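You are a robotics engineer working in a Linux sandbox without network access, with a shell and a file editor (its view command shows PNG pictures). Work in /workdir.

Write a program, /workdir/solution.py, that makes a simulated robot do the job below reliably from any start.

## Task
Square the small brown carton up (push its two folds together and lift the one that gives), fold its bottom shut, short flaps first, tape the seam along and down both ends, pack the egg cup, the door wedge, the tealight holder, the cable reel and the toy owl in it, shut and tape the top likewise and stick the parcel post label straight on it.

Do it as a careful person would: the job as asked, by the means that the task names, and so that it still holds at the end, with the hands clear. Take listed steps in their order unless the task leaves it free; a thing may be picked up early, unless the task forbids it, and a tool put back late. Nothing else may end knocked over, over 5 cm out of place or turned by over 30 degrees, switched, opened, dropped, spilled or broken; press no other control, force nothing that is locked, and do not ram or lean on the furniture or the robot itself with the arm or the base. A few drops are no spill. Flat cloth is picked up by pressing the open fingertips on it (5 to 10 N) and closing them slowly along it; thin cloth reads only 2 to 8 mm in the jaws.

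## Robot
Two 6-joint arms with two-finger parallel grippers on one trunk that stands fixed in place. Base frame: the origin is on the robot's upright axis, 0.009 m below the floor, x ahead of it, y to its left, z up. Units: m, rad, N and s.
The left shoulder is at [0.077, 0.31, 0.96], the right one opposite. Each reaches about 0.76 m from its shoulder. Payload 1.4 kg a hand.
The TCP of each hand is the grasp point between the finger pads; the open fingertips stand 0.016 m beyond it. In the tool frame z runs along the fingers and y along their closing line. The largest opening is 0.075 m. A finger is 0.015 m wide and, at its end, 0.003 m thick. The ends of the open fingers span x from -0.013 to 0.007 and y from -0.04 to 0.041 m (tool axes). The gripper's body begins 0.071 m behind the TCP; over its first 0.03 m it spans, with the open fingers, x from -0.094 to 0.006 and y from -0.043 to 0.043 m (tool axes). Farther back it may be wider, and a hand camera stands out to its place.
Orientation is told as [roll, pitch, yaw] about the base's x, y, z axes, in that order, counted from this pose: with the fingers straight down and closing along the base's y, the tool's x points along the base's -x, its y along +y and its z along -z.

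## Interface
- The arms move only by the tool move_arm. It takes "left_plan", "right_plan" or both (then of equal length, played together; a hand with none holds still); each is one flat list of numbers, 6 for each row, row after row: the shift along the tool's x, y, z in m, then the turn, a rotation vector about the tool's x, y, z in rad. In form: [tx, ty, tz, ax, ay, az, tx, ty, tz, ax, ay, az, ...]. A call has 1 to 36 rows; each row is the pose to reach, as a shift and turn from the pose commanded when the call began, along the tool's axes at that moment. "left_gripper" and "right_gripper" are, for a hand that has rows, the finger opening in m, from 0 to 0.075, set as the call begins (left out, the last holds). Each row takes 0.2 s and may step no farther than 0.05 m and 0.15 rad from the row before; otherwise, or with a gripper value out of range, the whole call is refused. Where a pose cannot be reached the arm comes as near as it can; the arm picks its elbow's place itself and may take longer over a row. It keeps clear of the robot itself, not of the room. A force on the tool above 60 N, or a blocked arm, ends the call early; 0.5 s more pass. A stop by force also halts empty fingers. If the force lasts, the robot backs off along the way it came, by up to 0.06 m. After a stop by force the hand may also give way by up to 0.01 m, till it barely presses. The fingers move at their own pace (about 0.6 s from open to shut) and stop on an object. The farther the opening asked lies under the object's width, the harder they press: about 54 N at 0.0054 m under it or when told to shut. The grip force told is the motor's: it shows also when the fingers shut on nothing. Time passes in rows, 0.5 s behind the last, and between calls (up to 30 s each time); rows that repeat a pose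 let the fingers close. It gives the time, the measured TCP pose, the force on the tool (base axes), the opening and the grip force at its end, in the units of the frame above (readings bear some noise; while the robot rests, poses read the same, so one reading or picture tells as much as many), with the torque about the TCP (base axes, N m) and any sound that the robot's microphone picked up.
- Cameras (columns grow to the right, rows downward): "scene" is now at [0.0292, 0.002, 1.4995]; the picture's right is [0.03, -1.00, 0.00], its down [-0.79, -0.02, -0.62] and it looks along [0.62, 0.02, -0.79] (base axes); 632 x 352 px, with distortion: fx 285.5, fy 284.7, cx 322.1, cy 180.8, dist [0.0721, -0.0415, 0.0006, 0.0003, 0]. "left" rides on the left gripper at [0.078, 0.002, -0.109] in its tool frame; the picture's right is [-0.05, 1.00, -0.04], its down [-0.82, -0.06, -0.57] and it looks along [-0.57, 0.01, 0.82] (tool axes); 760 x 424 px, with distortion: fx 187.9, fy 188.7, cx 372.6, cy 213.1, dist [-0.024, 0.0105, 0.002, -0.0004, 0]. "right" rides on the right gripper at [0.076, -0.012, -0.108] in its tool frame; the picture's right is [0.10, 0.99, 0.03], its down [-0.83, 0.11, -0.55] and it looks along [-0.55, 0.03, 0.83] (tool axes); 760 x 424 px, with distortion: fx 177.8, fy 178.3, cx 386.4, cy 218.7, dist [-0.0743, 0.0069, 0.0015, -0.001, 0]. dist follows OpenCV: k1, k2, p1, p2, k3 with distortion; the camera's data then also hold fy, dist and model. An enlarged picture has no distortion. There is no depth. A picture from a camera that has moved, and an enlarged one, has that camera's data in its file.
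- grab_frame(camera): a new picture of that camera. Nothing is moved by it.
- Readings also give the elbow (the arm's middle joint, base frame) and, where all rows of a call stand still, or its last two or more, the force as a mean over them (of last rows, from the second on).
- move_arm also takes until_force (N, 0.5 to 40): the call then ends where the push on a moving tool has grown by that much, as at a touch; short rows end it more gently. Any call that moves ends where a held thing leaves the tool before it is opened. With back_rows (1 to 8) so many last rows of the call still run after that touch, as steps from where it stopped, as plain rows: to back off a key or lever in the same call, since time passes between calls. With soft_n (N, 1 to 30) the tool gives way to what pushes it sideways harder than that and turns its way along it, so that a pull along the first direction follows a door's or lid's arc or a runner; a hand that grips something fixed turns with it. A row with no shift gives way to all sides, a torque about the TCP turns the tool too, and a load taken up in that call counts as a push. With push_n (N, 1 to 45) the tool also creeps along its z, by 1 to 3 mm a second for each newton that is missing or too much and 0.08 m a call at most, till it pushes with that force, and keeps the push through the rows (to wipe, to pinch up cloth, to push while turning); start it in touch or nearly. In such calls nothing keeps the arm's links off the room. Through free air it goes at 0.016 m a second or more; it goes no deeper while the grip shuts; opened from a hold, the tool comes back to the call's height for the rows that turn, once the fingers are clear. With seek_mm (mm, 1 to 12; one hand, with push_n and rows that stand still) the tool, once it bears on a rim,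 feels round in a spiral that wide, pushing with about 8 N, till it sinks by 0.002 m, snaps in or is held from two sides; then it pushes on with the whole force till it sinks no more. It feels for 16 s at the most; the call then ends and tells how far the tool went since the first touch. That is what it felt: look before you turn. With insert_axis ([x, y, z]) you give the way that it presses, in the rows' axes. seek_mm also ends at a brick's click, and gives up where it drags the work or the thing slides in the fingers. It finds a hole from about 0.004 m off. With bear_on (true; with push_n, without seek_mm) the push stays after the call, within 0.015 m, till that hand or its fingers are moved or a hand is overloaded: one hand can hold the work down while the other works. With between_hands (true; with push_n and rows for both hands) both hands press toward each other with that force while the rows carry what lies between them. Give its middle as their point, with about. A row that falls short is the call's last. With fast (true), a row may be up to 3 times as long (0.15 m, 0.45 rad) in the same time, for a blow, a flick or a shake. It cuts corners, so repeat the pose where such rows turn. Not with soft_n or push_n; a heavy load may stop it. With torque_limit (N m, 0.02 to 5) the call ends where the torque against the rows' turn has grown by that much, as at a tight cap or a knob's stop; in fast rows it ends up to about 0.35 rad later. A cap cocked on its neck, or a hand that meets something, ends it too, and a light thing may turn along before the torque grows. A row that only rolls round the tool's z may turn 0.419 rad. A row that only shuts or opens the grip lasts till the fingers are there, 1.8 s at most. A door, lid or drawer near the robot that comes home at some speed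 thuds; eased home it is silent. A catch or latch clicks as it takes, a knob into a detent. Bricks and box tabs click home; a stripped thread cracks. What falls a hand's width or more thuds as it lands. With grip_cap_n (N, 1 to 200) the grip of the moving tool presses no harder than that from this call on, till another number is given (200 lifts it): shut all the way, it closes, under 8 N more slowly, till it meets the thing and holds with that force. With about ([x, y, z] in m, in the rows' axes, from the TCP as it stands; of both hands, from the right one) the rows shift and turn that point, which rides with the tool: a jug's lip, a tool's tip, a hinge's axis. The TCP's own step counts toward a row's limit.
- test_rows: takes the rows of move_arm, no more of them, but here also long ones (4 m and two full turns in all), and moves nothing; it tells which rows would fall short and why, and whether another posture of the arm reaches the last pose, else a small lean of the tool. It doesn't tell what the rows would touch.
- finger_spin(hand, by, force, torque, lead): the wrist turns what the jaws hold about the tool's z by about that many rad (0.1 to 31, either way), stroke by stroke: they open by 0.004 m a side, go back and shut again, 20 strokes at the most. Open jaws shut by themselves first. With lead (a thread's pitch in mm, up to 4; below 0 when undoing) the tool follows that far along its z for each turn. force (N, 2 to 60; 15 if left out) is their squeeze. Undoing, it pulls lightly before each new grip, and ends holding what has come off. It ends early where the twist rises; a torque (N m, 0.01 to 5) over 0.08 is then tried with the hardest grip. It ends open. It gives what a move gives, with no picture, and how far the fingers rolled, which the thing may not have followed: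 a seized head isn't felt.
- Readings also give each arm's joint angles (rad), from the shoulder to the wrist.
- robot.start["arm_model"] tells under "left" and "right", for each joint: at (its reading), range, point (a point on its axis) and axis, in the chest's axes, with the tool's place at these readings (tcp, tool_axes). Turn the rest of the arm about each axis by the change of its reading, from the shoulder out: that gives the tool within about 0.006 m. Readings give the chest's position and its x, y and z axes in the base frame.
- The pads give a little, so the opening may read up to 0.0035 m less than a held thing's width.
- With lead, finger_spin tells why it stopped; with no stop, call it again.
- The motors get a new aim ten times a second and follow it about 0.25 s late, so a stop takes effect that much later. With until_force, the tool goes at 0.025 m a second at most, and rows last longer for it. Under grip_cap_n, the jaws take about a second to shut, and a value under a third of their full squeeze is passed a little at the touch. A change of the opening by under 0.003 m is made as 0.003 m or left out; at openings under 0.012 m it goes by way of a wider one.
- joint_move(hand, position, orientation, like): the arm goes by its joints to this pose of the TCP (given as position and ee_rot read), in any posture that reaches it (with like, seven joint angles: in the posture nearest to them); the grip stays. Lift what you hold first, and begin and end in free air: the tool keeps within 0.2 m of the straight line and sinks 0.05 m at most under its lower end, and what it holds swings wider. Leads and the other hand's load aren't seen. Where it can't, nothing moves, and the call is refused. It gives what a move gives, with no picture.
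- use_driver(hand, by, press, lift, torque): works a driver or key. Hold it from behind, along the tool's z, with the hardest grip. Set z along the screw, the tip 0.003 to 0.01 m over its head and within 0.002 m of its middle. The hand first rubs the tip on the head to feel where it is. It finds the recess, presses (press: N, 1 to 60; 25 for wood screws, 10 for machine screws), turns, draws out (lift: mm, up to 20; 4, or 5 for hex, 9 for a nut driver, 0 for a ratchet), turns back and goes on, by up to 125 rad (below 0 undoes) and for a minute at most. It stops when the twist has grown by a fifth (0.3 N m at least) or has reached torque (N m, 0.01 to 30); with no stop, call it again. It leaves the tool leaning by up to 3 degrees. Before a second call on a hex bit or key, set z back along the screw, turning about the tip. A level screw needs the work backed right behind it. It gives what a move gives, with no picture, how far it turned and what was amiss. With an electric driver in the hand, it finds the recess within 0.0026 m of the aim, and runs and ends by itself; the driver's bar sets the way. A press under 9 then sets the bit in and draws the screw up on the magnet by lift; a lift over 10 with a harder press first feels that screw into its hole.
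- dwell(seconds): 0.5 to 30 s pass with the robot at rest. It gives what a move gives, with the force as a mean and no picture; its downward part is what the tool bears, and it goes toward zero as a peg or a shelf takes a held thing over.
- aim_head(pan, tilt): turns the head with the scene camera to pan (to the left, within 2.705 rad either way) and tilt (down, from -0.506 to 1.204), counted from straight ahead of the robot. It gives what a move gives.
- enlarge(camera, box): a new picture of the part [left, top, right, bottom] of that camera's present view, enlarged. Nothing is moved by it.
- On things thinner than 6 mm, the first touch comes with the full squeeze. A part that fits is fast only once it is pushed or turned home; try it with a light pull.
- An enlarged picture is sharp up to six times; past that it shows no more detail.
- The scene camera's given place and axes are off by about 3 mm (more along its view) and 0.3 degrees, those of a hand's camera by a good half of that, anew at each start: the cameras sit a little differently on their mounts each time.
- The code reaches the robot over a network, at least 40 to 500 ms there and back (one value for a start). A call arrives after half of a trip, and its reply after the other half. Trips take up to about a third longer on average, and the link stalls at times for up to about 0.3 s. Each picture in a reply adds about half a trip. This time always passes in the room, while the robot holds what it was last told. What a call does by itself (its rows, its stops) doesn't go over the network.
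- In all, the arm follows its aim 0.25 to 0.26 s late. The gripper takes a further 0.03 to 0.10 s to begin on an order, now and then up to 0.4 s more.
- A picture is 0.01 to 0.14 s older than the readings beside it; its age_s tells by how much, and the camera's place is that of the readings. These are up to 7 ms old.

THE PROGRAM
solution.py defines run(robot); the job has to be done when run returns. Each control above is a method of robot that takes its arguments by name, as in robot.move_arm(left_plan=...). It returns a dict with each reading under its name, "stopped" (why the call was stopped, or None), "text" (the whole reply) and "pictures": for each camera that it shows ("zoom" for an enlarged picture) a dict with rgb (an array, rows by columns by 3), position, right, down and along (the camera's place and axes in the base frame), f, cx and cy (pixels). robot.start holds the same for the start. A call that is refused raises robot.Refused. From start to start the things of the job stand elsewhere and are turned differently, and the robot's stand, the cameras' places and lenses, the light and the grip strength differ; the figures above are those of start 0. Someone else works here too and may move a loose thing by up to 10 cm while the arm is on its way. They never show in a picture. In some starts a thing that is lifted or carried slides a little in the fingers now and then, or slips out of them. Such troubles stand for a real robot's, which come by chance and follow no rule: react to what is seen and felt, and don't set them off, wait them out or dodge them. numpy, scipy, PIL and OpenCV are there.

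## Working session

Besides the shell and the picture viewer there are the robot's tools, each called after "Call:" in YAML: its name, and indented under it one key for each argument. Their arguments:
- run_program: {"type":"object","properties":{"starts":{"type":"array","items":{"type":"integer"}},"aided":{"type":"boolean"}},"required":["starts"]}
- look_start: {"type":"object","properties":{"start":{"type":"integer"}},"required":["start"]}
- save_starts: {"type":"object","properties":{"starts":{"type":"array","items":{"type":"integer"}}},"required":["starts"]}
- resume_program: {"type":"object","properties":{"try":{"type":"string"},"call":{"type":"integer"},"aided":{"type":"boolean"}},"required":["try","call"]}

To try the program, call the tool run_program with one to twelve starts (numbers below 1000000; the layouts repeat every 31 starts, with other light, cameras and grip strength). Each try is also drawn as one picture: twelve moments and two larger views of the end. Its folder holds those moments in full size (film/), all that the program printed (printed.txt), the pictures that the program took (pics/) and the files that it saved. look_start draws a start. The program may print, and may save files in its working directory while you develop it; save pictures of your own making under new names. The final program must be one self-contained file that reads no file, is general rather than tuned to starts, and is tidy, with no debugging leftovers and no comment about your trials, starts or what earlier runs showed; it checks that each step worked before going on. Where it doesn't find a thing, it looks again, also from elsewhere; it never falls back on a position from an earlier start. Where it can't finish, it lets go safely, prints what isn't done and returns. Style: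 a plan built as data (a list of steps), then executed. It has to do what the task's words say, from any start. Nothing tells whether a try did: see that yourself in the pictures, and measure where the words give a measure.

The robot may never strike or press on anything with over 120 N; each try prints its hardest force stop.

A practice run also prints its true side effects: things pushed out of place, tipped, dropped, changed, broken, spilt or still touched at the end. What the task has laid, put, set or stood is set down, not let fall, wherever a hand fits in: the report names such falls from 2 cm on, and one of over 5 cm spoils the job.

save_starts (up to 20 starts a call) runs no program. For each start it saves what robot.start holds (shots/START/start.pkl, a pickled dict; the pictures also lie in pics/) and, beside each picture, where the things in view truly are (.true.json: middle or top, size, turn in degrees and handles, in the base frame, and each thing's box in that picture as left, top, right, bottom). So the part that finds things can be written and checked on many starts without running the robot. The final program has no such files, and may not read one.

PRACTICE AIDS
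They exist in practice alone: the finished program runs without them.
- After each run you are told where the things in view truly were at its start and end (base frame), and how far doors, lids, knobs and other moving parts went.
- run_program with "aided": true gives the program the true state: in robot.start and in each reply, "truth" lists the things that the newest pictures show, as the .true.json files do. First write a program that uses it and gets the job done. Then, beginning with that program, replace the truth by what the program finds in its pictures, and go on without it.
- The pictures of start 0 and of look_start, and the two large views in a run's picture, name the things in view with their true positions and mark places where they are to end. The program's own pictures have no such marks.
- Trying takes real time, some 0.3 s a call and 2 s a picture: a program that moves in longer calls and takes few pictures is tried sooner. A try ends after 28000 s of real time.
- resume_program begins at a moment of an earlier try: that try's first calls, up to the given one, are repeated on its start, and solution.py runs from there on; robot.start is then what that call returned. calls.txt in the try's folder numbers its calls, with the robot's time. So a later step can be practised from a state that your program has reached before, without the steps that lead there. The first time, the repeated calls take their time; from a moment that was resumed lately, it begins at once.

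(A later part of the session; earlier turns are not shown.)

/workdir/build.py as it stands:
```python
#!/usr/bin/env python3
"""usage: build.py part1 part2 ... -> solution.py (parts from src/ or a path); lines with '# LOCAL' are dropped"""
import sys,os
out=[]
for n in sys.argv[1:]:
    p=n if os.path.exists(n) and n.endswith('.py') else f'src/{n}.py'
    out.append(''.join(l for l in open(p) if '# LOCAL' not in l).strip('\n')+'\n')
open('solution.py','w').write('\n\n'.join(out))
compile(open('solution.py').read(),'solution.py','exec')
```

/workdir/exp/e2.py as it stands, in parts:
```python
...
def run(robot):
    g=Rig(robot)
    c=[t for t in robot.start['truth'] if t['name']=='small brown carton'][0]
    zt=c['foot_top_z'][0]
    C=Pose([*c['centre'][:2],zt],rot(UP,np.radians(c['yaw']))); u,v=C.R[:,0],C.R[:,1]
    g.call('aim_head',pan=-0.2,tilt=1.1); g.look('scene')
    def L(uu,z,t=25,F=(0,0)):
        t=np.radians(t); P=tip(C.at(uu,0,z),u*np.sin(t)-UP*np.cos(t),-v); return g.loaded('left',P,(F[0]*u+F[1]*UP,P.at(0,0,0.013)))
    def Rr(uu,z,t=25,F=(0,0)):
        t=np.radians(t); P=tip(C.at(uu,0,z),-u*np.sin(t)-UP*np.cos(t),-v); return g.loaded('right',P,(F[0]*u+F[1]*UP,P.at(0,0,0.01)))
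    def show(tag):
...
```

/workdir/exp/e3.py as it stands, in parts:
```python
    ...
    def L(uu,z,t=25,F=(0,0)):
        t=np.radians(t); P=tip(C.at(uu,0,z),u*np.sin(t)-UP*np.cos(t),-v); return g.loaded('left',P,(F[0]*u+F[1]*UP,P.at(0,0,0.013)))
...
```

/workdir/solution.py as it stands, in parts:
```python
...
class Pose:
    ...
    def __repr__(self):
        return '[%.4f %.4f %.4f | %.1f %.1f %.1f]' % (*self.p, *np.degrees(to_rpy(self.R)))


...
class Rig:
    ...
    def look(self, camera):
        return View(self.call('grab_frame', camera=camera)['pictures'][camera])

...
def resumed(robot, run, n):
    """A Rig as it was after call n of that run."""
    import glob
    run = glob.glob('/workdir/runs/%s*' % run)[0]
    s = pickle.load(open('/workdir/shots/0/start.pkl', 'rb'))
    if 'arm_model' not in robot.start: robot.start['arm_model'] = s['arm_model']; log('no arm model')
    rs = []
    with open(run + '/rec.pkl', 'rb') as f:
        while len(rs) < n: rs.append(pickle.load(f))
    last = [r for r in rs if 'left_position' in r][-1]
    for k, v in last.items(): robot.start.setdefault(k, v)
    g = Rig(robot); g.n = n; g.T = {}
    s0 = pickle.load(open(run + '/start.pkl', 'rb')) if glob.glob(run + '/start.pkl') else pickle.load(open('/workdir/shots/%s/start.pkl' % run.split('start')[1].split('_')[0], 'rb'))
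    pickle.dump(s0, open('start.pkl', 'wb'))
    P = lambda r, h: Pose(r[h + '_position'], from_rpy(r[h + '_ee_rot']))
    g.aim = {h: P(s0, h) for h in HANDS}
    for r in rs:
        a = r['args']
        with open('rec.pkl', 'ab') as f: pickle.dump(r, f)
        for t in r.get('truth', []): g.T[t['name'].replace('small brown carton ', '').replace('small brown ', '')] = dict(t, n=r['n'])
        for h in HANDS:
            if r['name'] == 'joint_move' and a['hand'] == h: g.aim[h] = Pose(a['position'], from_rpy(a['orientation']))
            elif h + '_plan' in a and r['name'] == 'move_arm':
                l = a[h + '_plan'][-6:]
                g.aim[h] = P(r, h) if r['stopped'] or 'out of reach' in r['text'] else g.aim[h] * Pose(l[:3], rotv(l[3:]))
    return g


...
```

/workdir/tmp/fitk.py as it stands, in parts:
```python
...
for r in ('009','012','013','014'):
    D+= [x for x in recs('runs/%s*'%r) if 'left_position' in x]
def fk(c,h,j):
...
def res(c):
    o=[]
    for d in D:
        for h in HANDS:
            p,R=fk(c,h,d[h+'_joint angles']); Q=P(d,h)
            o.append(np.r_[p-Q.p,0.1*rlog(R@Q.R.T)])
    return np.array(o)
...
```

View /workdir/tmp/a.png

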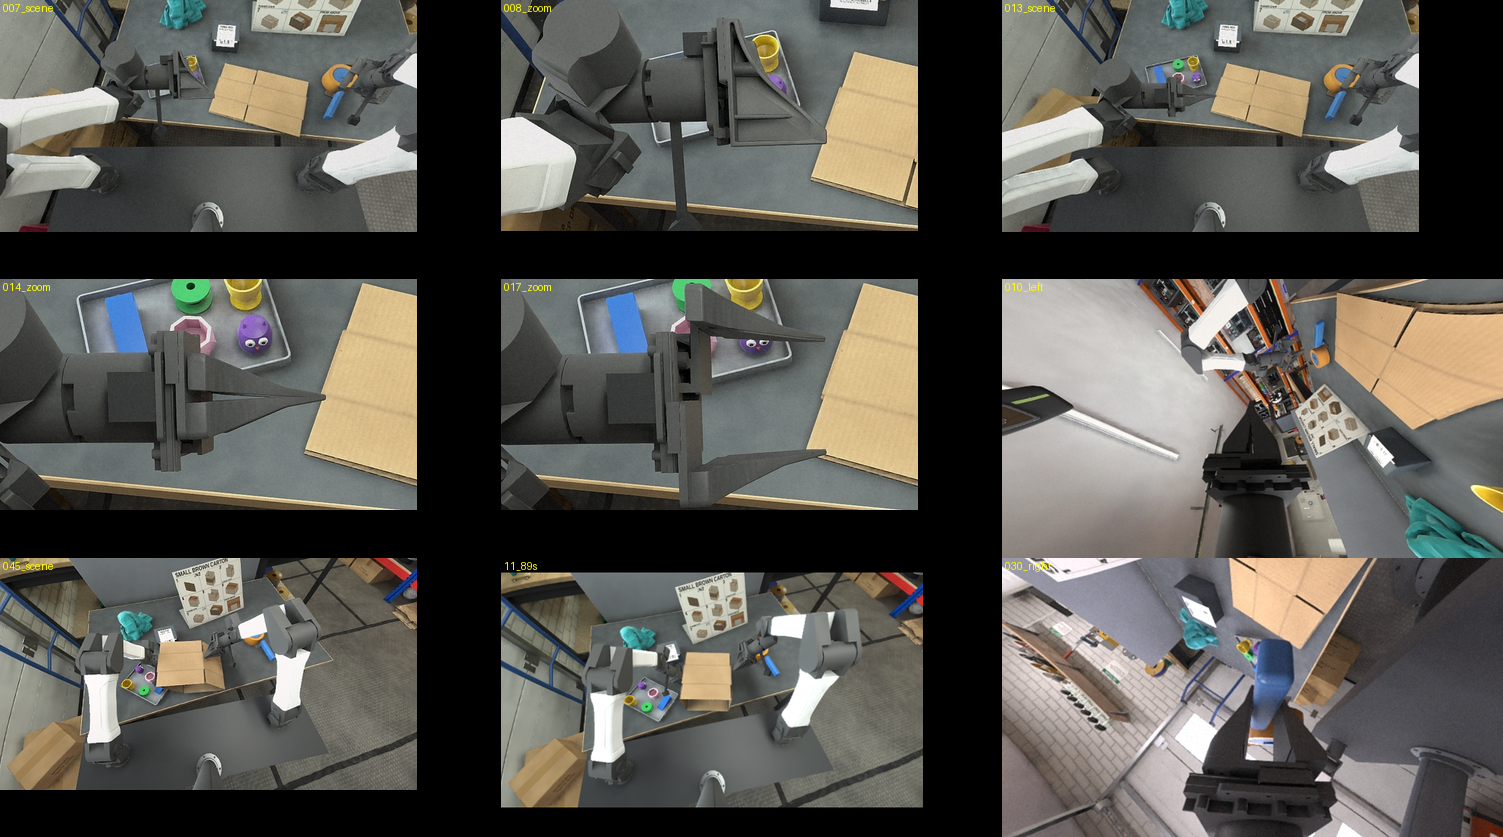

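```bash
cd /workdir && cat > src/kin.py <<'E'
import copy
import itertools
import math

import cv2
import numpy as np
from scipy.optimize import least_squares
from scipy.spatial.transform import Rotation

# ---------------------------------------------------------------- geometry

AHEAD, LEFT, UP = np.eye(3)
R_DOWN = np.diag([-1.0, 1.0, -1.0])
DEG = math.pi / 180
HANDS = ('left', 'right')


class Failed(Exception):
    """A step could not be done."""


def vec(*a):
    return np.array(a, float)


def norm(v):
    return np.linalg.norm(v, axis=-1)


def unit(v):
    v = np.asarray(v, float)
    return v / np.maximum(norm(v), 1e-12)[..., None]


def rotv(v):
    return cv2.Rodrigues(np.asarray(v, float))[0]


def rot(axis, angle):
    return rotv(np.asarray(axis, float) * float(angle))


def rlog(R):
    return Rotation.from_matrix(R).as_rotvec()


def spins(axis, angles):
    """Rotations about one coordinate axis, for an array of angles."""
    i, j = (axis + 1) % 3, (axis + 2) % 3
    R = np.zeros(np.shape(angles) + (3, 3))
    R[..., axis, axis] = 1
    R[..., i, i] = R[..., j, j] = np.cos(angles)
    R[..., j, i] = np.sin(angles)
    R[..., i, j] = -R[..., j, i]
    return R


def from_rpy(rpy):
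    return Rotation.from_euler('xyz', rpy).as_matrix() @ R_DOWN


def to_rpy(R):
    return Rotation.from_matrix(R @ R_DOWN).as_euler('xyz')


def axes(z, x):
    """Tool axes with the fingers along z and the camera's side toward x."""
    z = unit(z)
    y = unit(np.cross(z, x))
    return np.column_stack([np.cross(y, z), y, z])


def heading(yaw):
    return vec(math.cos(yaw), math.sin(yaw), 0)


def bearing(v):
    return math.atan2(v[1], v[0])


def leaning(toward, tilt):
    """The downward direction, tilted toward a level one."""
    return math.sin(tilt) * np.asarray(toward) - math.cos(tilt) * UP


def wrap(angle, period=2 * math.pi):
    return (angle + period / 2) % period - period / 2


class Pose:
    """A place and three axes (the columns of R)."""

    def __init__(self, p, R=None):
        self.p = np.array(p, float)
        self.R = np.eye(3) if R is None else np.array(R, float)

    def __mul__(self, other):
        return Pose(self.p + self.R @ other.p, self.R @ other.R)

    def inv(self):
        return Pose(-self.R.T @ self.p, self.R.T)

    def at(self, *local):
        return np.asarray(local[0] if len(local) == 1 else local, float) @ self.R.T + self.p

    def local(self, points):
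        return (np.asarray(points, float) - self.p) @ self.R

    def moved(self, shift):
        return Pose(self.p + shift, self.R)

    def back(self, distance):
        return Pose(self.p - distance * self.R[:, 2], self.R)

    def turned(self, axis, angle, about=None):
        R = rot(axis, angle)
        about = self.p if about is None else about
        return Pose(about + R @ (self.p - about), R @ self.R)

    def toward(self, other, share):
        return Pose(self.p + share * (other.p - self.p), rotv(share * rlog(other.R @ self.R.T)) @ self.R)

    def angle_to(self, other):
        return float(norm(rlog(other.R @ self.R.T)))


class Box:
    """A block, given by the pose of its middle and its half sizes."""
    SIGNS = np.array(list(itertools.product((-1, 1), repeat=3)), float)

    def __init__(self, pose, half):
        self.pose, self.half = pose, np.array(half, float)

    def corners(self):
        return self.pose.at(self.SIGNS * self.half)

    def distance(self, points):
        d = np.abs(self.pose.local(points)) - self.half
        return norm(np.maximum(d, 0)) + np.minimum(d.max(-1), 0)


# ---------------------------------------------------------------- the arms

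class Arm:
    """An arm's kinematics. Its joints: swivel, shoulder, elbow, wrist pitch, wrist yaw and roll."""
    LINKS = np.array([[0.02, 0, 0], [0, 0, 0.264], [0.245, 0, 0.06], [0, 0, -0.074], [0, 0, 0], [-0.044, 0, -0.1663]])
    SHAFTS = (2, 1, 1, 1, 0, 2)
    ZERO = vec(0, 0, 1, 1, 0, 0) * math.pi / 2
    LOW = vec(-2.5, -1.536, 0.035, -1.536, -1.536, -2.059)
    HIGH = vec(2.5, 2.059, 3.054, 1.536, 1.536, 2.059)
    STIFFNESS = vec(80, 80, 80, 10, 10, 10)
    # balls (x, y, z, radius) that cover a finger and the rest of the hand, in the tool's axes
    FINGER = np.array([[0, .002, .011, .006], [-.004, .003, -.001, .009], [-.001, .006, -.018, .010],
                       [-.018, .005, -.014, .010], [-.005, .009, -.036, .013], [-.033, .008, -.03, .012],
                       [-.008, .014, -.058, .016], [-.048, .012, -.048, .014], [-.072, .014, -.066, .016]])
    HAND = np.array([[x, y, -.088, .02] for x in (-.008, -.043, -.078) for y in (-.027, 0, .027)] +
                    [[-.044, 0, -.12, .032], [-.044, 0, -.166, .045], [.015, 0, -.125, .012],
                     [.045, 0, -.125, .012], [.085, 0, -.122, .028]])

    def __init__(self, hand):
        self.side = 1 if hand == 'right' else -1
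        self.base = vec(0.06, -0.3 * self.side, 0.96)

    def joints(self, reading):
        s = self.side
        return vec(s * reading[0], reading[1], reading[3], reading[4], s * (math.pi / 2 - reading[5]), -s * reading[6])

    def chain(self, q):
        """The tool's place and axes, and each joint's place and shaft; q may be an array of postures."""
        q = np.asarray(q, float) - self.ZERO
        p, R = self.base + np.zeros(q.shape[:-1] + (3,)), np.eye(3)
        points, shafts = [], []
        for i, shaft in enumerate(self.SHAFTS):
            R = R @ spins(shaft, q[..., i])
            points.append(p)
            shafts.append(R[..., shaft])
            p = p + R @ self.LINKS[i]
        return p, R @ R_DOWN, np.stack(points, -2), np.stack(shafts, -2)

    def forward(self, q):
        return Pose(*self.chain(q)[:2])

    def inverse(self, poses):
        """The postures for a list of poses, and the room (rad) that each has to the arm's limits."""
        R = np.array([pose.R for pose in poses]) @ R_DOWN
        wrist = np.array([pose.p for pose in poses]) - R @ self.LINKS[5] - self.base
        swivel = np.arctan2(wrist[:, 1], wrist[:, 0])
        M = spins(2, -swivel) @ R
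        pitch = wrap(np.arctan2(M[:, 0, 2], M[:, 2, 2]) + 1.0) - 1.0
        link = -self.LINKS[3, 2]
        out = norm(wrist[:, :2]) - self.LINKS[0, 0] + link * np.sin(pitch)
        up = wrist[:, 2] + link * np.cos(pitch)
        upper, fore = self.LINKS[1, 2], norm(self.LINKS[2])
        cosine = (out ** 2 + up ** 2 - upper ** 2 - fore ** 2) / (2 * upper * fore)
        bend = np.arccos(np.clip(cosine, -1, 1))
        shoulder = np.arctan2(out, up) - np.arctan2(fore * np.sin(bend), upper + fore * np.cos(bend))
        elbow = bend + math.atan2(self.LINKS[2, 2], self.LINKS[2, 0])
        q = np.column_stack([swivel, shoulder, elbow, pitch + math.pi - shoulder - elbow,
                             -np.arcsin(np.clip(M[:, 1, 2], -1, 1)), np.arctan2(M[:, 1, 0], M[:, 1, 1])])
        stretch = 8 * (upper + fore - np.hypot(out, up))
        return q, np.minimum(np.minimum(q - self.LOW, self.HIGH - q).min(1), stretch)

    def torques(self, q, force, point):
        """What the joints must give for the tool to exert this force at a point given in its own axes."""
        p, R, points, shafts = self.chain(q)
        at = p + np.einsum('...ij,...j->...i', R, point)
        return np.einsum('...ji,...i->...j', np.cross(shafts, at[..., None, :] - points), force)

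    def balls(self, q, opening, held=None):
        """Middles and radii of balls that cover the fingers (first), the hand, what it holds and the links."""
        p, R, points, _ = self.chain(q)
        finger = self.FINGER + [0, opening / 2, 0, 0]
        local = np.vstack([finger, finger * [1, -1, 1, 1], self.HAND] + ([] if held is None else [held]))
        middles = [p[..., None, :] + np.einsum('...ij,kj->...ki', R, local[:, :3])]
        for joint, shares in ((1, (0.5, 0.75, 1.0)), (2, (0.25, 0.5, 0.75, 1.0))):
            a, b = points[..., joint, None, :], points[..., joint + 1, None, :]
            middles.append(a + vec(*shares)[:, None] * (b - a))
        return np.concatenate(middles, -2), np.r_[local[:, 3], .045, .045, .06, .065, .05, .04, .045]
E
cat > src/rig.py <<'E'
from kin import *  # LOCAL


class View:
    """A picture with its camera."""

    def __init__(self, d):
        self.rgb = np.ascontiguousarray(d['rgb']).astype(np.uint8)
        u, _, vt = np.linalg.svd(np.column_stack([d['right'], d['down'], d['along']]))
        self.pose = Pose(d['position'], u @ vt)
        self.K = np.array([[d['f'], 0, d['cx']], [0, d.get('fy', d['f']), d['cy']], [0, 0, 1.0]])
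        self.dist = np.array(d.get('dist', np.zeros(5)), float)
        self.h, self.w = self.rgb.shape[:2]

    def project(self, points, pose=None):
        c = (pose or self.pose).local(points)
        z = np.maximum(c[..., 2], 1e-4)
        x, y = c[..., 0] / z, c[..., 1] / z
        k1, k2, p1, p2, k3 = self.dist
        r2 = np.minimum(x * x + y * y, 6.0)
        g = 1 + r2 * (k1 + r2 * (k2 + r2 * k3))
        xd = x * g + 2 * p1 * x * y + p2 * (r2 + 2 * x * x)
        yd = y * g + p1 * (r2 + 2 * y * y) + 2 * p2 * x * y
        return np.stack([self.K[0, 0] * xd + self.K[0, 2], self.K[1, 1] * yd + self.K[1, 2]], -1)

    def shows(self, points, rim=4):
        uv = self.project(points)
        return (self.pose.local(points)[..., 2] > 0.02) & np.all((uv > rim) & (uv < [self.w - rim, self.h - rim]), -1)

    def rays(self, pixels):
        pixels = np.asarray(pixels, float)
        n = cv2.undistortPointsIter(pixels.reshape(-1, 1, 2), self.K, self.dist, None, None,
                                    (cv2.TERM_CRITERIA_COUNT, 30, 0)).reshape(-1, 2)
        return (np.c_[n, np.ones(len(n))] @ self.pose.R.T).reshape(pixels.shape[:-1] + (3,))

    def on_level(self, pixels, z):
        d = self.rays(pixels)
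        return self.pose.p + d * ((z - self.pose.p[2]) / d[..., 2])[..., None]


class Aim(Pose):
    """A pose of the tool, with the force that it is to exert at a point given in its own axes."""

    def __init__(self, pose, force=None, point=None):
        super().__init__(pose.p, pose.R)
        self.force = np.array(getattr(pose, 'force', (0, 0, 0)) if force is None else force, float)
        self.point = np.array(getattr(pose, 'point', (0, 0, 0.013)) if point is None else point, float)

    def toward(self, other, share):
        return Aim(super().toward(other, share), self.force + share * (other.force - self.force), other.point)


class Rig:
    """The robot's controls, in true poses of the base frame."""

    def __init__(self, robot):
        self.robot = robot
        self.now = robot.start
        self.arm = {h: Arm(h) for h in HANDS}
        self.offset = {h: np.zeros(6) for h in HANDS}
        self.trim = {h: np.zeros(6) for h in HANDS}
        self.payload = {h: (0.0, np.zeros(3)) for h in HANDS}
        self.sent = {h: self.reading(h) for h in HANDS}
        self.aim = {h: Aim(self.pose(h)) for h in HANDS}

    def reading(self, hand):
        return Pose(self.now[hand + '_position'], from_rpy(self.now[hand + '_ee_rot']))

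    def read_joints(self, hand):
        return self.arm[hand].joints(self.now[hand + '_joint angles'])

    def joints(self, hand):
        return self.read_joints(hand) + self.offset[hand]

    def pose(self, hand):
        return self.arm[hand].forward(self.joints(hand))

    def width(self, hand):
        return self.now[hand + '_gripper_width']

    def force(self, hand):
        return np.array(self.now[hand + '_wrist_force'])

    def call(self, name, **arguments):
        reply = getattr(self.robot, name)(**arguments)
        if 'left_position' in reply:
            self.now = reply
        return reply

    def look(self, camera, box=None):
        """A new picture, or an enlarged part of it."""
        if box is None:
            view = View(self.call('grab_frame', camera=camera)['pictures'][camera])
        else:
            view = View(self.call('enlarge', camera=camera, box=[int(round(b)) for b in box])['pictures']['zoom'])
        if camera in HANDS:
            view.mount = self.reading(camera).inv() * view.pose
            view.pose = self.pose(camera) * view.mount
        return view

    def commands(self, hand, aims):
        """The poses to send so that the soft joints come to rest at these aims."""
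        arm = self.arm[hand]
        q, _ = arm.inverse(aims)
        weight, middle = self.payload[hand]
        torques = arm.torques(q, np.array([a.force for a in aims]), np.array([a.point for a in aims]))
        torques += arm.torques(q, weight * UP, middle)
        q = q - self.offset[hand] + self.trim[hand] + torques / arm.STIFFNESS
        q = np.clip(q, arm.LOW + [.01, .01, .3, .01, .01, .01], arm.HIGH - 0.01)
        return [Pose(p, R) for p, R in zip(*arm.chain(q)[:2])]

    def jump(self, hand, pose):
        """Goes to a pose by the joints; this also tells exactly what the arm was last sent."""
        sent = self.commands(hand, [Aim(pose)])[0]
        self.call('joint_move', hand=hand, position=sent.p.tolist(), orientation=to_rpy(sent.R).tolist())
        self.sent[hand], self.aim[hand] = sent, Aim(pose)

    def move(self, paths, grips=None, step=0.03, turn=0.12, rest=0, **options):
        """Plays the hands' lists of aims together; tells why it stopped, if it did."""
        paths = {h: [Aim(a) for a in (p if isinstance(p, list) else [p])] for h, p in paths.items()}
        rows = {h: [] for h in paths}
        last = {h: self.aim[h] for h in paths}
        for i in range(max(len(p) for p in paths.values())):
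            goal = {h: p[min(i, len(p) - 1)] for h, p in paths.items()}
            for h, part in self.divide(last, goal, step, turn).items():
                rows[h] += part
            last = goal
        rows = {h: self.commands(h, rows[h]) for h in paths}
        sends = {h: [self.sent[h]] for h in paths}
        for goal in zip(*rows.values()):
            for h, part in self.divide({h: sends[h][-1] for h in paths}, dict(zip(rows, goal)), 0.048, 0.14).items():
                sends[h] += part
        sends = {h: s[1:] + s[-1:] * rest for h, s in sends.items()}
        for first in range(0, len(sends[h]), 36):
            arguments = dict(options)
            for h in paths:
                steps = [self.sent[h].inv() * s for s in sends[h][first:first + 36]]
                arguments[h + '_plan'] = [float(v) for s in steps for v in (*s.p, *rlog(s.R))]
                if grips and h in grips and first == 0:
                    arguments[h + '_gripper'] = float(grips[h])
            reply = self.call('move_arm', **arguments)
            stopped = reply['stopped'] or ('out of reach' if 'out of reach' in reply['text'] else None)
            for h in paths:
                self.sent[h] = self.reading(h) if stopped else sends[h][first:first + 36][-1]
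                self.aim[h] = Aim(self.pose(h)) if stopped else last[h]
            if stopped:
                return stopped
        return None

    @staticmethod
    def divide(starts, goals, step, turn):
        """Equally many rows for each hand, none longer than this step and turn."""
        n = max(max(norm(goals[h].p - starts[h].p) / step, starts[h].angle_to(goals[h]) / turn) for h in goals)
        n = max(1, math.ceil(n - 1e-6))
        return {h: [starts[h].toward(goals[h], (k + 1) / n) for k in range(n)] for h in goals}

    def grip(self, hand, width, rows=4, **options):
        return self.move({hand: [self.aim[hand]] * rows}, {hand: width}, **options)
E
cat > src/dev.py <<'E'
# ---- development aids (not part of the final program) ----
import pickle, json, time, glob, os
np.set_printoptions(precision=4, suppress=True, linewidth=170)
Pose.__repr__ = lambda s: '[%.4f %.4f %.4f | %.1f %.1f %.1f]' % (*s.p, *np.degrees(to_rpy(s.R)))
_LOG = open('log.txt', 'w')
_STD = ('clock', 'left_', 'right_', 'chest', 'head pan', 'left joints allow', 'right joints allow')
_call0 = Rig.call
def log(*a):
    print(*a, file=_LOG); _LOG.flush()
def _short(n): return n.replace('small brown carton ', '').replace('small brown ', '')
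def _call(self, name, **k):
    if not hasattr(self, 'n'):
        self.n = 0; self.T = {_short(t['name']): dict(t, n=0) for t in self.robot.start.get('truth', [])}
    self.n += 1
    try:
        r = _call0(self, name, **k)
    except Exception as e:
        log('#%d %s REFUSED %s' % (self.n, name, e)); raise
    extra = [l for l in r['text'].split('\n') if not l.startswith(_STD)] if name not in ('enlarge', 'grab_frame') else []
    opts = {a: (round(b, 4) if isinstance(b, float) else b) for a, b in k.items() if not a.endswith('_plan') and a not in ('position', 'orientation', 'like')}
    s = '#%d %s t=%s %s' % (self.n, name, r.get('clock'), opts or '')
    if name not in ('enlarge', 'grab_frame') and 'left_position' in r:
        for h in HANDS:
            if h + '_plan' in k or k.get('hand') == h or name == 'dwell':
                s += '\n     %s %s F%s w%.4f' % (h[0], self.pose(h), r[h + '_wrist_force'], self.width(h))
    if extra: s += '\n     !! ' + ' | '.join(extra)
    log(s)
    for t in r.get('truth', []): self.T[_short(t['name'])] = dict(t, n=self.n)
    rec = {a: b for a, b in r.items() if a != 'pictures'}
    rec['name'] = name; rec['args'] = k; rec['n'] = self.n
    rec['cams'] = {c: {a: b for a, b in p.items() if a != 'rgb'} for c, p in r.get('pictures', {}).items()}
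    rec['offset'] = {h: self.offset[h].copy() for h in HANDS}
    rec['sent'] = {h: (self.sent[h].p, self.sent[h].R) for h in HANDS}
    with open('rec.pkl', 'ab') as f: pickle.dump(rec, f)
    return r
Rig.call = _call
def truth0(robot):
    return {_short(t['name']): dict(t, n=0) for t in robot.start.get('truth', [])}
def zoom_at(g, cam, P, half, v=None):
    v = v or g.look(cam)
    c = v.project(np.asarray(P, float))
    hw = half; hh = half * v.h / v.w
    c = np.clip(c, [hw, hh], [v.w - hw, v.h - hh])
    return g.look(cam, [c[0] - hw, c[1] - hh, c[0] + hw, c[1] + hh])
def angles(g):
    return ' '.join('%s:%s%s' % (''.join(w[0] for w in n.split()), int(t['now']), '' if t['n'] >= g.n - 3 else '?') for n, t in sorted(g.T.items()) if 'now' in t)
def _plain(o):
    if isinstance(o, dict): return {k: _plain(v) for k, v in o.items()}
    if isinstance(o, (list, tuple)): return type(o)(_plain(v) for v in o)
    if type(o).__name__ in globals() and hasattr(o, '__dict__') and not isinstance(o, type):
        return {'__cls__': type(o).__name__, **{k: _plain(v) for k, v in o.__dict__.items() if k != 'robot'}}
    return o
def _live(o):
    if isinstance(o, dict):
        d = {k: _live(v) for k, v in o.items() if k != '__cls__'}
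        if '__cls__' not in o: return d
        x = object.__new__(globals()[o['__cls__']]); x.__dict__.update(d); return x
    if isinstance(o, (list, tuple)): return type(o)(_live(v) for v in o)
    return o
def checkpoint(g, state, tag=''):
    """state: anything; g is stored in it or beside it"""
    pickle.dump(_plain(state), open('ck_%d.pkl' % g.n, 'wb')); log('== CHECKPOINT', g.n, tag)
def restore(run, n):
    return _live(pickle.load(open(glob.glob('/workdir/runs/%s*/ck_%d.pkl' % (run, n))[0], 'rb')))
E
cat > src/tools.py <<'E'
"""offline helpers"""
import sys, json, glob, pickle, os, time
sys.path.insert(0,'/workdir/src')
from rig import *
from PIL import Image
np.set_printoptions(precision=4,suppress=True,linewidth=170)
Pose.__repr__ = lambda s: '[%.4f %.4f %.4f | %.1f %.1f %.1f]' % (*s.p, *np.degrees(to_rpy(s.R)))
ARM={h:Arm(h) for h in HANDS}
def load(f):
    f=sorted(glob.glob(f))[0] if '*' in f else f
    d=json.load(open(f[:-4]+'.json')); d['rgb']=np.array(Image.open(f).convert('RGB'))
    v=View(d); v.file=f
    return v
def ortho(v,frame,x0,x1,y0,y1,res,grid=None):
    xs=np.arange(x0,x1,res); ys=np.arange(y1,y0,-res)
    X,Y=np.meshgrid(xs,ys)
    uv=v.project(frame.at(np.stack([X,Y,0*X],-1))).astype(np.float32)
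    im=cv2.remap(v.rgb,uv[...,0],uv[...,1],cv2.INTER_CUBIC)
    if grid:
        o=im.copy()
        for x in np.arange(np.ceil(x0/grid),x1/grid):
            c=int(round((x*grid-x0)/res)); cv2.line(o,(c,0),(c,im.shape[0]),(255,255,255),1); cv2.putText(im,'%d'%round(x*grid*1000),(c+1,10),0,0.33,(255,255,0))
        for y in np.arange(np.ceil(y0/grid),y1/grid):
            c=int(round((y1-y*grid)/res)); cv2.line(o,(0,c),(im.shape[1],c),(255,255,255),1); cv2.putText(im,'%d'%round(y*grid*1000),(1,c-1),0,0.33,(255,255,0))
        im=(0.8*im+0.2*o).astype(np.uint8)
    return im
def save(im,f='/workdir/tmp/a.png'): Image.fromarray(im).save(f)
def sheet(ims,cols,f='/workdir/tmp/a.png',scale=1):
    ims=[cv2.resize(i,None,fx=scale,fy=scale,interpolation=cv2.INTER_AREA) if scale!=1 else i for i in ims]
    h=max(i.shape[0] for i in ims); w=max(i.shape[1] for i in ims)
    W=np.zeros((h*((len(ims)+cols-1)//cols),w*min(cols,len(ims)),3),np.uint8)
    for k,i in enumerate(ims): W[k//cols*h:k//cols*h+i.shape[0],k%cols*w:k%cols*w+i.shape[1]]=i if i.ndim==3 else i[...,None]
    save(W,f)
def rundir(run): return sorted(glob.glob('/workdir/runs/%s*'%run if 'start' not in run else '/workdir/runs/'+run))[0]
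def recs(run):
    out=[]
    with open(rundir(run)+'/rec.pkl','rb') as f:
        while True:
            try: out.append(pickle.load(f))
            except EOFError: return out
def short(n): return n.replace('small brown carton ', '').replace('small brown ', '')
def views(run):
    """all pictures of a run, with .n (call), .cam, .now (readings), .T (truth so far)"""
    fs=[f for f in sorted(glob.glob(rundir(run)+'/pics/*.png'),key=lambda f:int(os.path.basename(f).split('_')[0])) if not os.path.basename(f).startswith('000')]
    rs=recs(run); k=sum(r['name'] in('grab_frame','enlarge') for r in rs)
    out=[];now=None;T={}
    metas=[(f,json.load(open(f[:-4]+'.json'))) for f in fs]; i=0
    for r in rs:
        if 'left_position' in r: now=r
        for t in r.get('truth',[]): T[short(t['name'])]=dict(t,n=r['n'])
        if r['name'] in('grab_frame','enlarge'):
            c=list(r['cams'].values())[0]
            j=next((j for j in range(i,len(metas)) if abs(metas[j][1]['f']-c['f'])<.01 and abs(metas[j][1]['cx']-c['cx'])<.01 and np.allclose(metas[j][1]['position'],c['position'],atol=1e-5)),None)
            if j is None: continue
            i=j+1
            v=load(metas[j][0]); v.n=r['n']; v.cam=r['args']['camera']; v.now=now; v.T=dict(T); v.zoom=r['name']=='enlarge'
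            if v.cam in HANDS and now:
                v.mount=P(now,v.cam).inv()*v.pose; v.q=ARM[v.cam].joints(now[v.cam+'_joint angles']); v.pose=ARM[v.cam].forward(v.q+r['offset'][v.cam])*v.mount
            out.append(v)
    return out
def P(r,h): return Pose(r[h+'_position'],from_rpy(r[h+'_ee_rot']))
def start(n): return pickle.load(open(f'/workdir/shots/{n}/start.pkl','rb'))
def truth(n):
    T={}
    for f in glob.glob(f'/workdir/shots/{n}/pics/*.true.json'):
        for t in json.load(open(f))['things']: T[short(t['name'])]=t
    return T
E
python3 - <<'E'
import sys; sys.path.insert(0,'/workdir/src')
from tools import *
for n in (0,5):
  s=start(n)
  for h in HANDS:
    q=ARM[h].joints(s[h+'_joint angles']); print(q,ARM[h].forward(q),P(s,h)); print(ARM[h].inverse([P(s,h)]))
r=recs('013')[-8]
for h in HANDS:
    q=ARM[h].joints(r[h+'_joint angles']); print(q,ARM[h].forward(q),P(r,h)); print(ARM[h].inverse([P(r,h)]))
for n in range(31):
    T=truth(n); c=T.get('carton'); g=T.get('blue tape gun'); t=T.get('order tray'); l=T.get('parcel post label'); s=start(n)
    print(n,c and (c['centre'],c['yaw']),'| gun',g and (g['handles'][0][:2],g['yaw']),'| tray',t and (t['centre'][:2],t['yaw']),'| lab',l and (l['centre'][:2],l['yaw']), np.round(s['left_position'],2),np.round(s['right_position'],2))
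E
```

```text
[ 0.527   0.096   1.792   1.26    0.0122 -0.525 ] [0.2702 0.4502 0.9636 | 0.4 0.7 0.1] [0.2700 0.4505 0.9634 | 0.4 0.7 0.1]
(array([[ 0.5284,  0.0965,  1.7923,  1.2596,  0.0121, -0.5264]]), array([0.2764]))
[ 0.45    0.12    1.588   1.429   0.0048 -0.452 ] [0.2890 -0.1671 1.0076 | 0.4 -0.1 -0.1] [0.2886 -0.1669 1.0075 | 0.4 0.0 -0.1]
(array([[ 0.4505,  0.1202,  1.5887,  1.4296,  0.0063, -0.4525]]), array([0.1064]))
[ 0.648   0.075   1.705   1.356   0.0092 -0.644 ] [0.2489 0.4780 0.9908 | 0.6 0.1 0.2] [0.2491 0.4782 0.9908 | 0.6 0.1 0.1]
(array([[ 0.6473,  0.0763,  1.7038,  1.3564,  0.01  , -0.6453]]), array([0.1796]))
[ 0.613   0.396   1.419   1.326   0.0048 -0.611 ] [0.3216 -0.0841 0.9624 | 0.2 0.1 0.1] [0.3218 -0.0844 0.9622 | 0.3 0.2 0.1]
(array([[ 0.6117,  0.3962,  1.4195,  1.3255,  0.0058, -0.6097]]), array([0.2105]))
[-0.337   0.866   1.677   0.38   -0.6698  0.323 ] [0.4096 0.0565 0.7624 | -40.1 -0.8 -4.9] [0.4094 0.0562 0.7624 | -40.1 -0.8 -5.0]
(array([[-0.3377,  0.8659,  1.6772,  0.3794, -0.6706,  0.3222]]), array([0.8654]))
[-0.429   0.81    1.731   0.824   0.5588  0.414 ] [0.3725 -0.3625 0.7639 | 34.2 -0.3 -4.6] [0.3726 -0.3627 0.7639 | 34.2 -0.3 -4.6]
(array([[-0.4291,  0.8108,  1.7293,  0.8254,  0.5582,  0.4151]]), array([0.7106]))
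0 ([0.521, -0.143, 0.751], -82.0) | gun None | tray None | lab ([0.753, -0.106], -77.0) [0.27 0.45 0.96] [ 0.29 -0.17  1.01]
1 ([0.458, -0.255, 0.74], -80.0) | gun None | tray None | lab ([0.761, -0.164], -97.0) [0.29 0.41 0.95] [ 0.31 -0.25  1.01]
2 ([0.43, -0.085, 0.739], -68.0) | gun None | tray None | lab ([0.653, -0.005], -61.0) [0.31 0.54 0.96] [ 0.31 -0.13  0.95]
3 ([0.396, -0.068, 0.746], -95.0) | gun None | tray ([0.384, 0.242], -39.0) | lab ([0.613, 0.117], -82.0) [0.36 0.24 0.96] [ 0.32 -0.08  0.96]
4 ([0.389, -0.209, 0.744], -91.0) | gun None | tray None | lab ([0.698, -0.034], -88.0) [0.28 0.45 0.96] [ 0.35 -0.18  0.96]
5 ([0.487, -0.073, 0.747], -75.0) | gun None | tray None | lab ([0.736, 0.014], -95.0) [0.25 0.48 0.99] [ 0.32 -0.08  0.96]
6 ([0.425, -0.142, 0.747], -108.0) | gun None | tray None | lab ([0.663, -0.077], -96.0) [0.27 0.46 0.98] [ 0.31 -0.12  0.96]
7 ([0.413, -0.189, 0.741], -119.0) | gun None | tray None | lab ([0.629, -0.154], -96.0) [0.28 0.45 0.95] [ 0.3  -0.15  1.01]
8 ([0.455, -0.203, 0.751], -89.0) | gun None | tray None | lab ([0.671, -0.143], -96.0) [0.29 0.42 0.96] [ 0.32 -0.22  0.97]
9 ([0.377, -0.269, 0.735], -77.0) | gun None | tray None | lab ([0.628, -0.236], -86.0) [0.31 0.37 0.98] [ 0.29 -0.27  1.03]
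10 ([0.395, -0.265, 0.738], -105.0) | gun None | tray None | lab ([0.674, -0.197], -82.0) [0.3  0.41 0.95] [ 0.31 -0.24  1.02]
11 None | gun None | tray ([0.463, 0.199], 124.0) | lab ([0.712, 0.034], -88.0) [0.33 0.22 0.98] [ 0.26 -0.09  1.01]
12 ([0.482, -0.196, 0.734], -92.0) | gun None | tray None | lab ([0.728, -0.091], -84.0) [0.29 0.43 0.98] [ 0.37 -0.26  0.95]
13 ([0.377, -0.102, 0.737], -86.0) | gun None | tray None | lab ([0.614, -0.002], -97.0) [0.24 0.49 1.02] [ 0.27 -0.07  1.02]
14 ([0.467, -0.302, 0.741], -70.0) | gun None | tray None | lab ([0.716, -0.222], -65.0) [0.3  0.39 0.95] [ 0.35 -0.33  0.96]
15 ([0.389, -0.275, 0.742], -73.0) | gun None | tray None | lab ([0.657, -0.181], -59.0) [0.3  0.39 0.95] [ 0.35 -0.34  0.96]
16 ([0.506, -0.226, 0.746], -79.0) | gun None | tray None | lab ([0.722, -0.084], -74.0) [0.28 0.44 0.96] [ 0.33 -0.21  0.99]
17 None | gun None | tray ([0.418, 0.184], 150.0) | lab ([0.686, 0.024], -115.0) [0.35 0.18 0.96] [ 0.27 -0.07  1.01]
18 ([0.388, -0.151, 0.743], -63.0) | gun None | tray ([0.378, 0.16], -1.0) | lab ([0.637, -0.014], -100.0) [0.29 0.16 1.03] [ 0.31 -0.12  0.98]
19 ([0.545, -0.185, 0.736], -103.0) | gun None | tray None | lab ([0.755, -0.122], -89.0) [0.28 0.44 0.99] [ 0.33 -0.22  1.  ]
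20 ([0.351, -0.098, 0.746], -98.0) | gun None | tray None | lab ([0.641, -0.017], -82.0) [0.25 0.48 1.  ] [ 0.32 -0.1   0.96]
21 ([0.453, -0.149, 0.74], -75.0) | gun None | tray None | lab ([0.699, 0.04], -90.0) [0.27 0.46 0.99] [ 0.3  -0.14  1.  ]
22 ([0.393, -0.171, 0.732], -75.0) | gun None | tray None | lab ([0.629, -0.025], -102.0) [0.28 0.44 0.99] [ 0.36 -0.17  0.95]
23 None | gun None | tray ([0.566, 0.157], -77.0) | lab ([0.754, -0.112], -123.0) [0.3  0.16 1.01] [ 0.36 -0.17  0.95]
24 ([0.395, -0.141, 0.745], -87.0) | gun None | tray None | lab ([0.666, -0.142], -81.0) [0.28 0.45 0.96] [ 0.29 -0.16  1.  ]
25 ([0.502, -0.166, 0.738], -102.0) | gun None | tray ([0.55, 0.131], 72.0) | lab ([0.753, -0.085], -91.0) [0.36 0.16 0.95] [ 0.29 -0.16  0.98]
26 ([0.493, -0.22, 0.749], -82.0) | gun None | tray None | lab ([0.726, -0.19], -96.0) [0.28 0.43 0.96] [ 0.32 -0.23  0.99]
27 ([0.435, -0.118, 0.738], -90.0) | gun None | tray None | lab ([0.652, -0.018], -83.0) [0.26 0.47 1.01] [ 0.31 -0.11  0.95]
28 ([0.423, -0.161, 0.751], -94.0) | gun None | tray None | lab ([0.65, -0.051], -89.0) [0.26 0.47 0.96] [ 0.31 -0.11  0.97]
29 ([0.419, -0.26, 0.733], -90.0) | gun None | tray None | lab ([0.644, -0.213], -94.0) [0.3  0.39 0.98] [ 0.3  -0.25  1.  ]
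30 ([0.461, -0.049, 0.742], -92.0) | gun None | tray ([0.586, 0.286], 127.0) | lab ([0.695, 0.044], -86.0) [0.35 0.27 0.96] [ 0.27 -0.06  0.99]
```

```bash
cd /workdir && cat > exp/e4.py <<'E'
PARK={'left':Pose([0.10,0.52,1.0],from_rpy([0,0,1.3])),'right':Pose([0.10,-0.52,1.0],from_rpy([0,0,-1.3]))}
def hidden(eye,pts,mid,rad):
    d=pts-eye; L=norm(d); d=d/L[:,None]; m=mid-eye; t=d@m.T
    return ((norm(m)**2-t*t<rad**2)&(t>0)&(t<L[:,None])&(norm(m)>rad+0.04)).any(1)
def run(robot):
    g=Rig(robot)
    mounts={h:View(robot.start['pictures'][h]) for h in HANDS}
    for h in HANDS: mounts[h].mount=g.reading(h).inv()*mounts[h].pose
    for h in HANDS: g.jump(h,PARK[h])
    g.call('aim_head',pan=-0.3,tilt=1.0); v=g.look('scene')
    c=g.T['carton']; zt=c['foot_top_z'][0]
    C=Pose([*c['centre'][:2],zt],rot(UP,c['yaw']*DEG))
    zoom_at(g,'scene',C.at(0.075,0,0),v.K[0,0]*0.36,v)
    pts=C.at([[u,w,0.01] for u in np.linspace(-.11,.26,7) for w in(-.125,.125)]+[[u,w,.01] for u in (-.11,.26) for w in (-.06,0,.06)])
    rng=np.random.default_rng(1)
    for h in HANDS:
        a=g.arm[h]; V=mounts[h]
        q=rng.uniform([-1.3,-.8,.6,-1.4,-1.45,-1.95],[1.3,1.2,2.8,1.4,1.45,1.95],(6000,6))
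        m,r=a.balls(q,0.075)
        ok=((m[...,2]-r).min(1)>zt+0.16)&((m[...,0]+r).max(1)<0.62)&(m[:,:32,0].min(1)>0.2)&((m[...,1]*a.side).max(1)<0.2)
        good=[]
        for qq,mm in zip(q[ok],m[ok]):
            V.pose=a.forward(qq)*V.mount
            d=V.pose.p-C.at(0.075,0,0)
            if norm(d)<0.5 and d[2]/norm(d)>0.55 and (V.shows(pts,15)&~hidden(V.pose.p,pts,mm,r)).mean()>0.7: good.append(qq)
        good=np.array(good); log(len(good))
        pick=[0]
        while len(pick)<12: pick.append(int(norm((good[:,None]-good[pick])*[2,2,2,1,1,.7]).min(1).argmax()))
        for i in pick:
            g.jump(h,a.forward(good[i])); g.call('dwell',seconds=0.5); g.look(h)
        g.jump(h,PARK[h])
E
./build.py kin rig dev exp/e4.py
```

```text
(no output)
```

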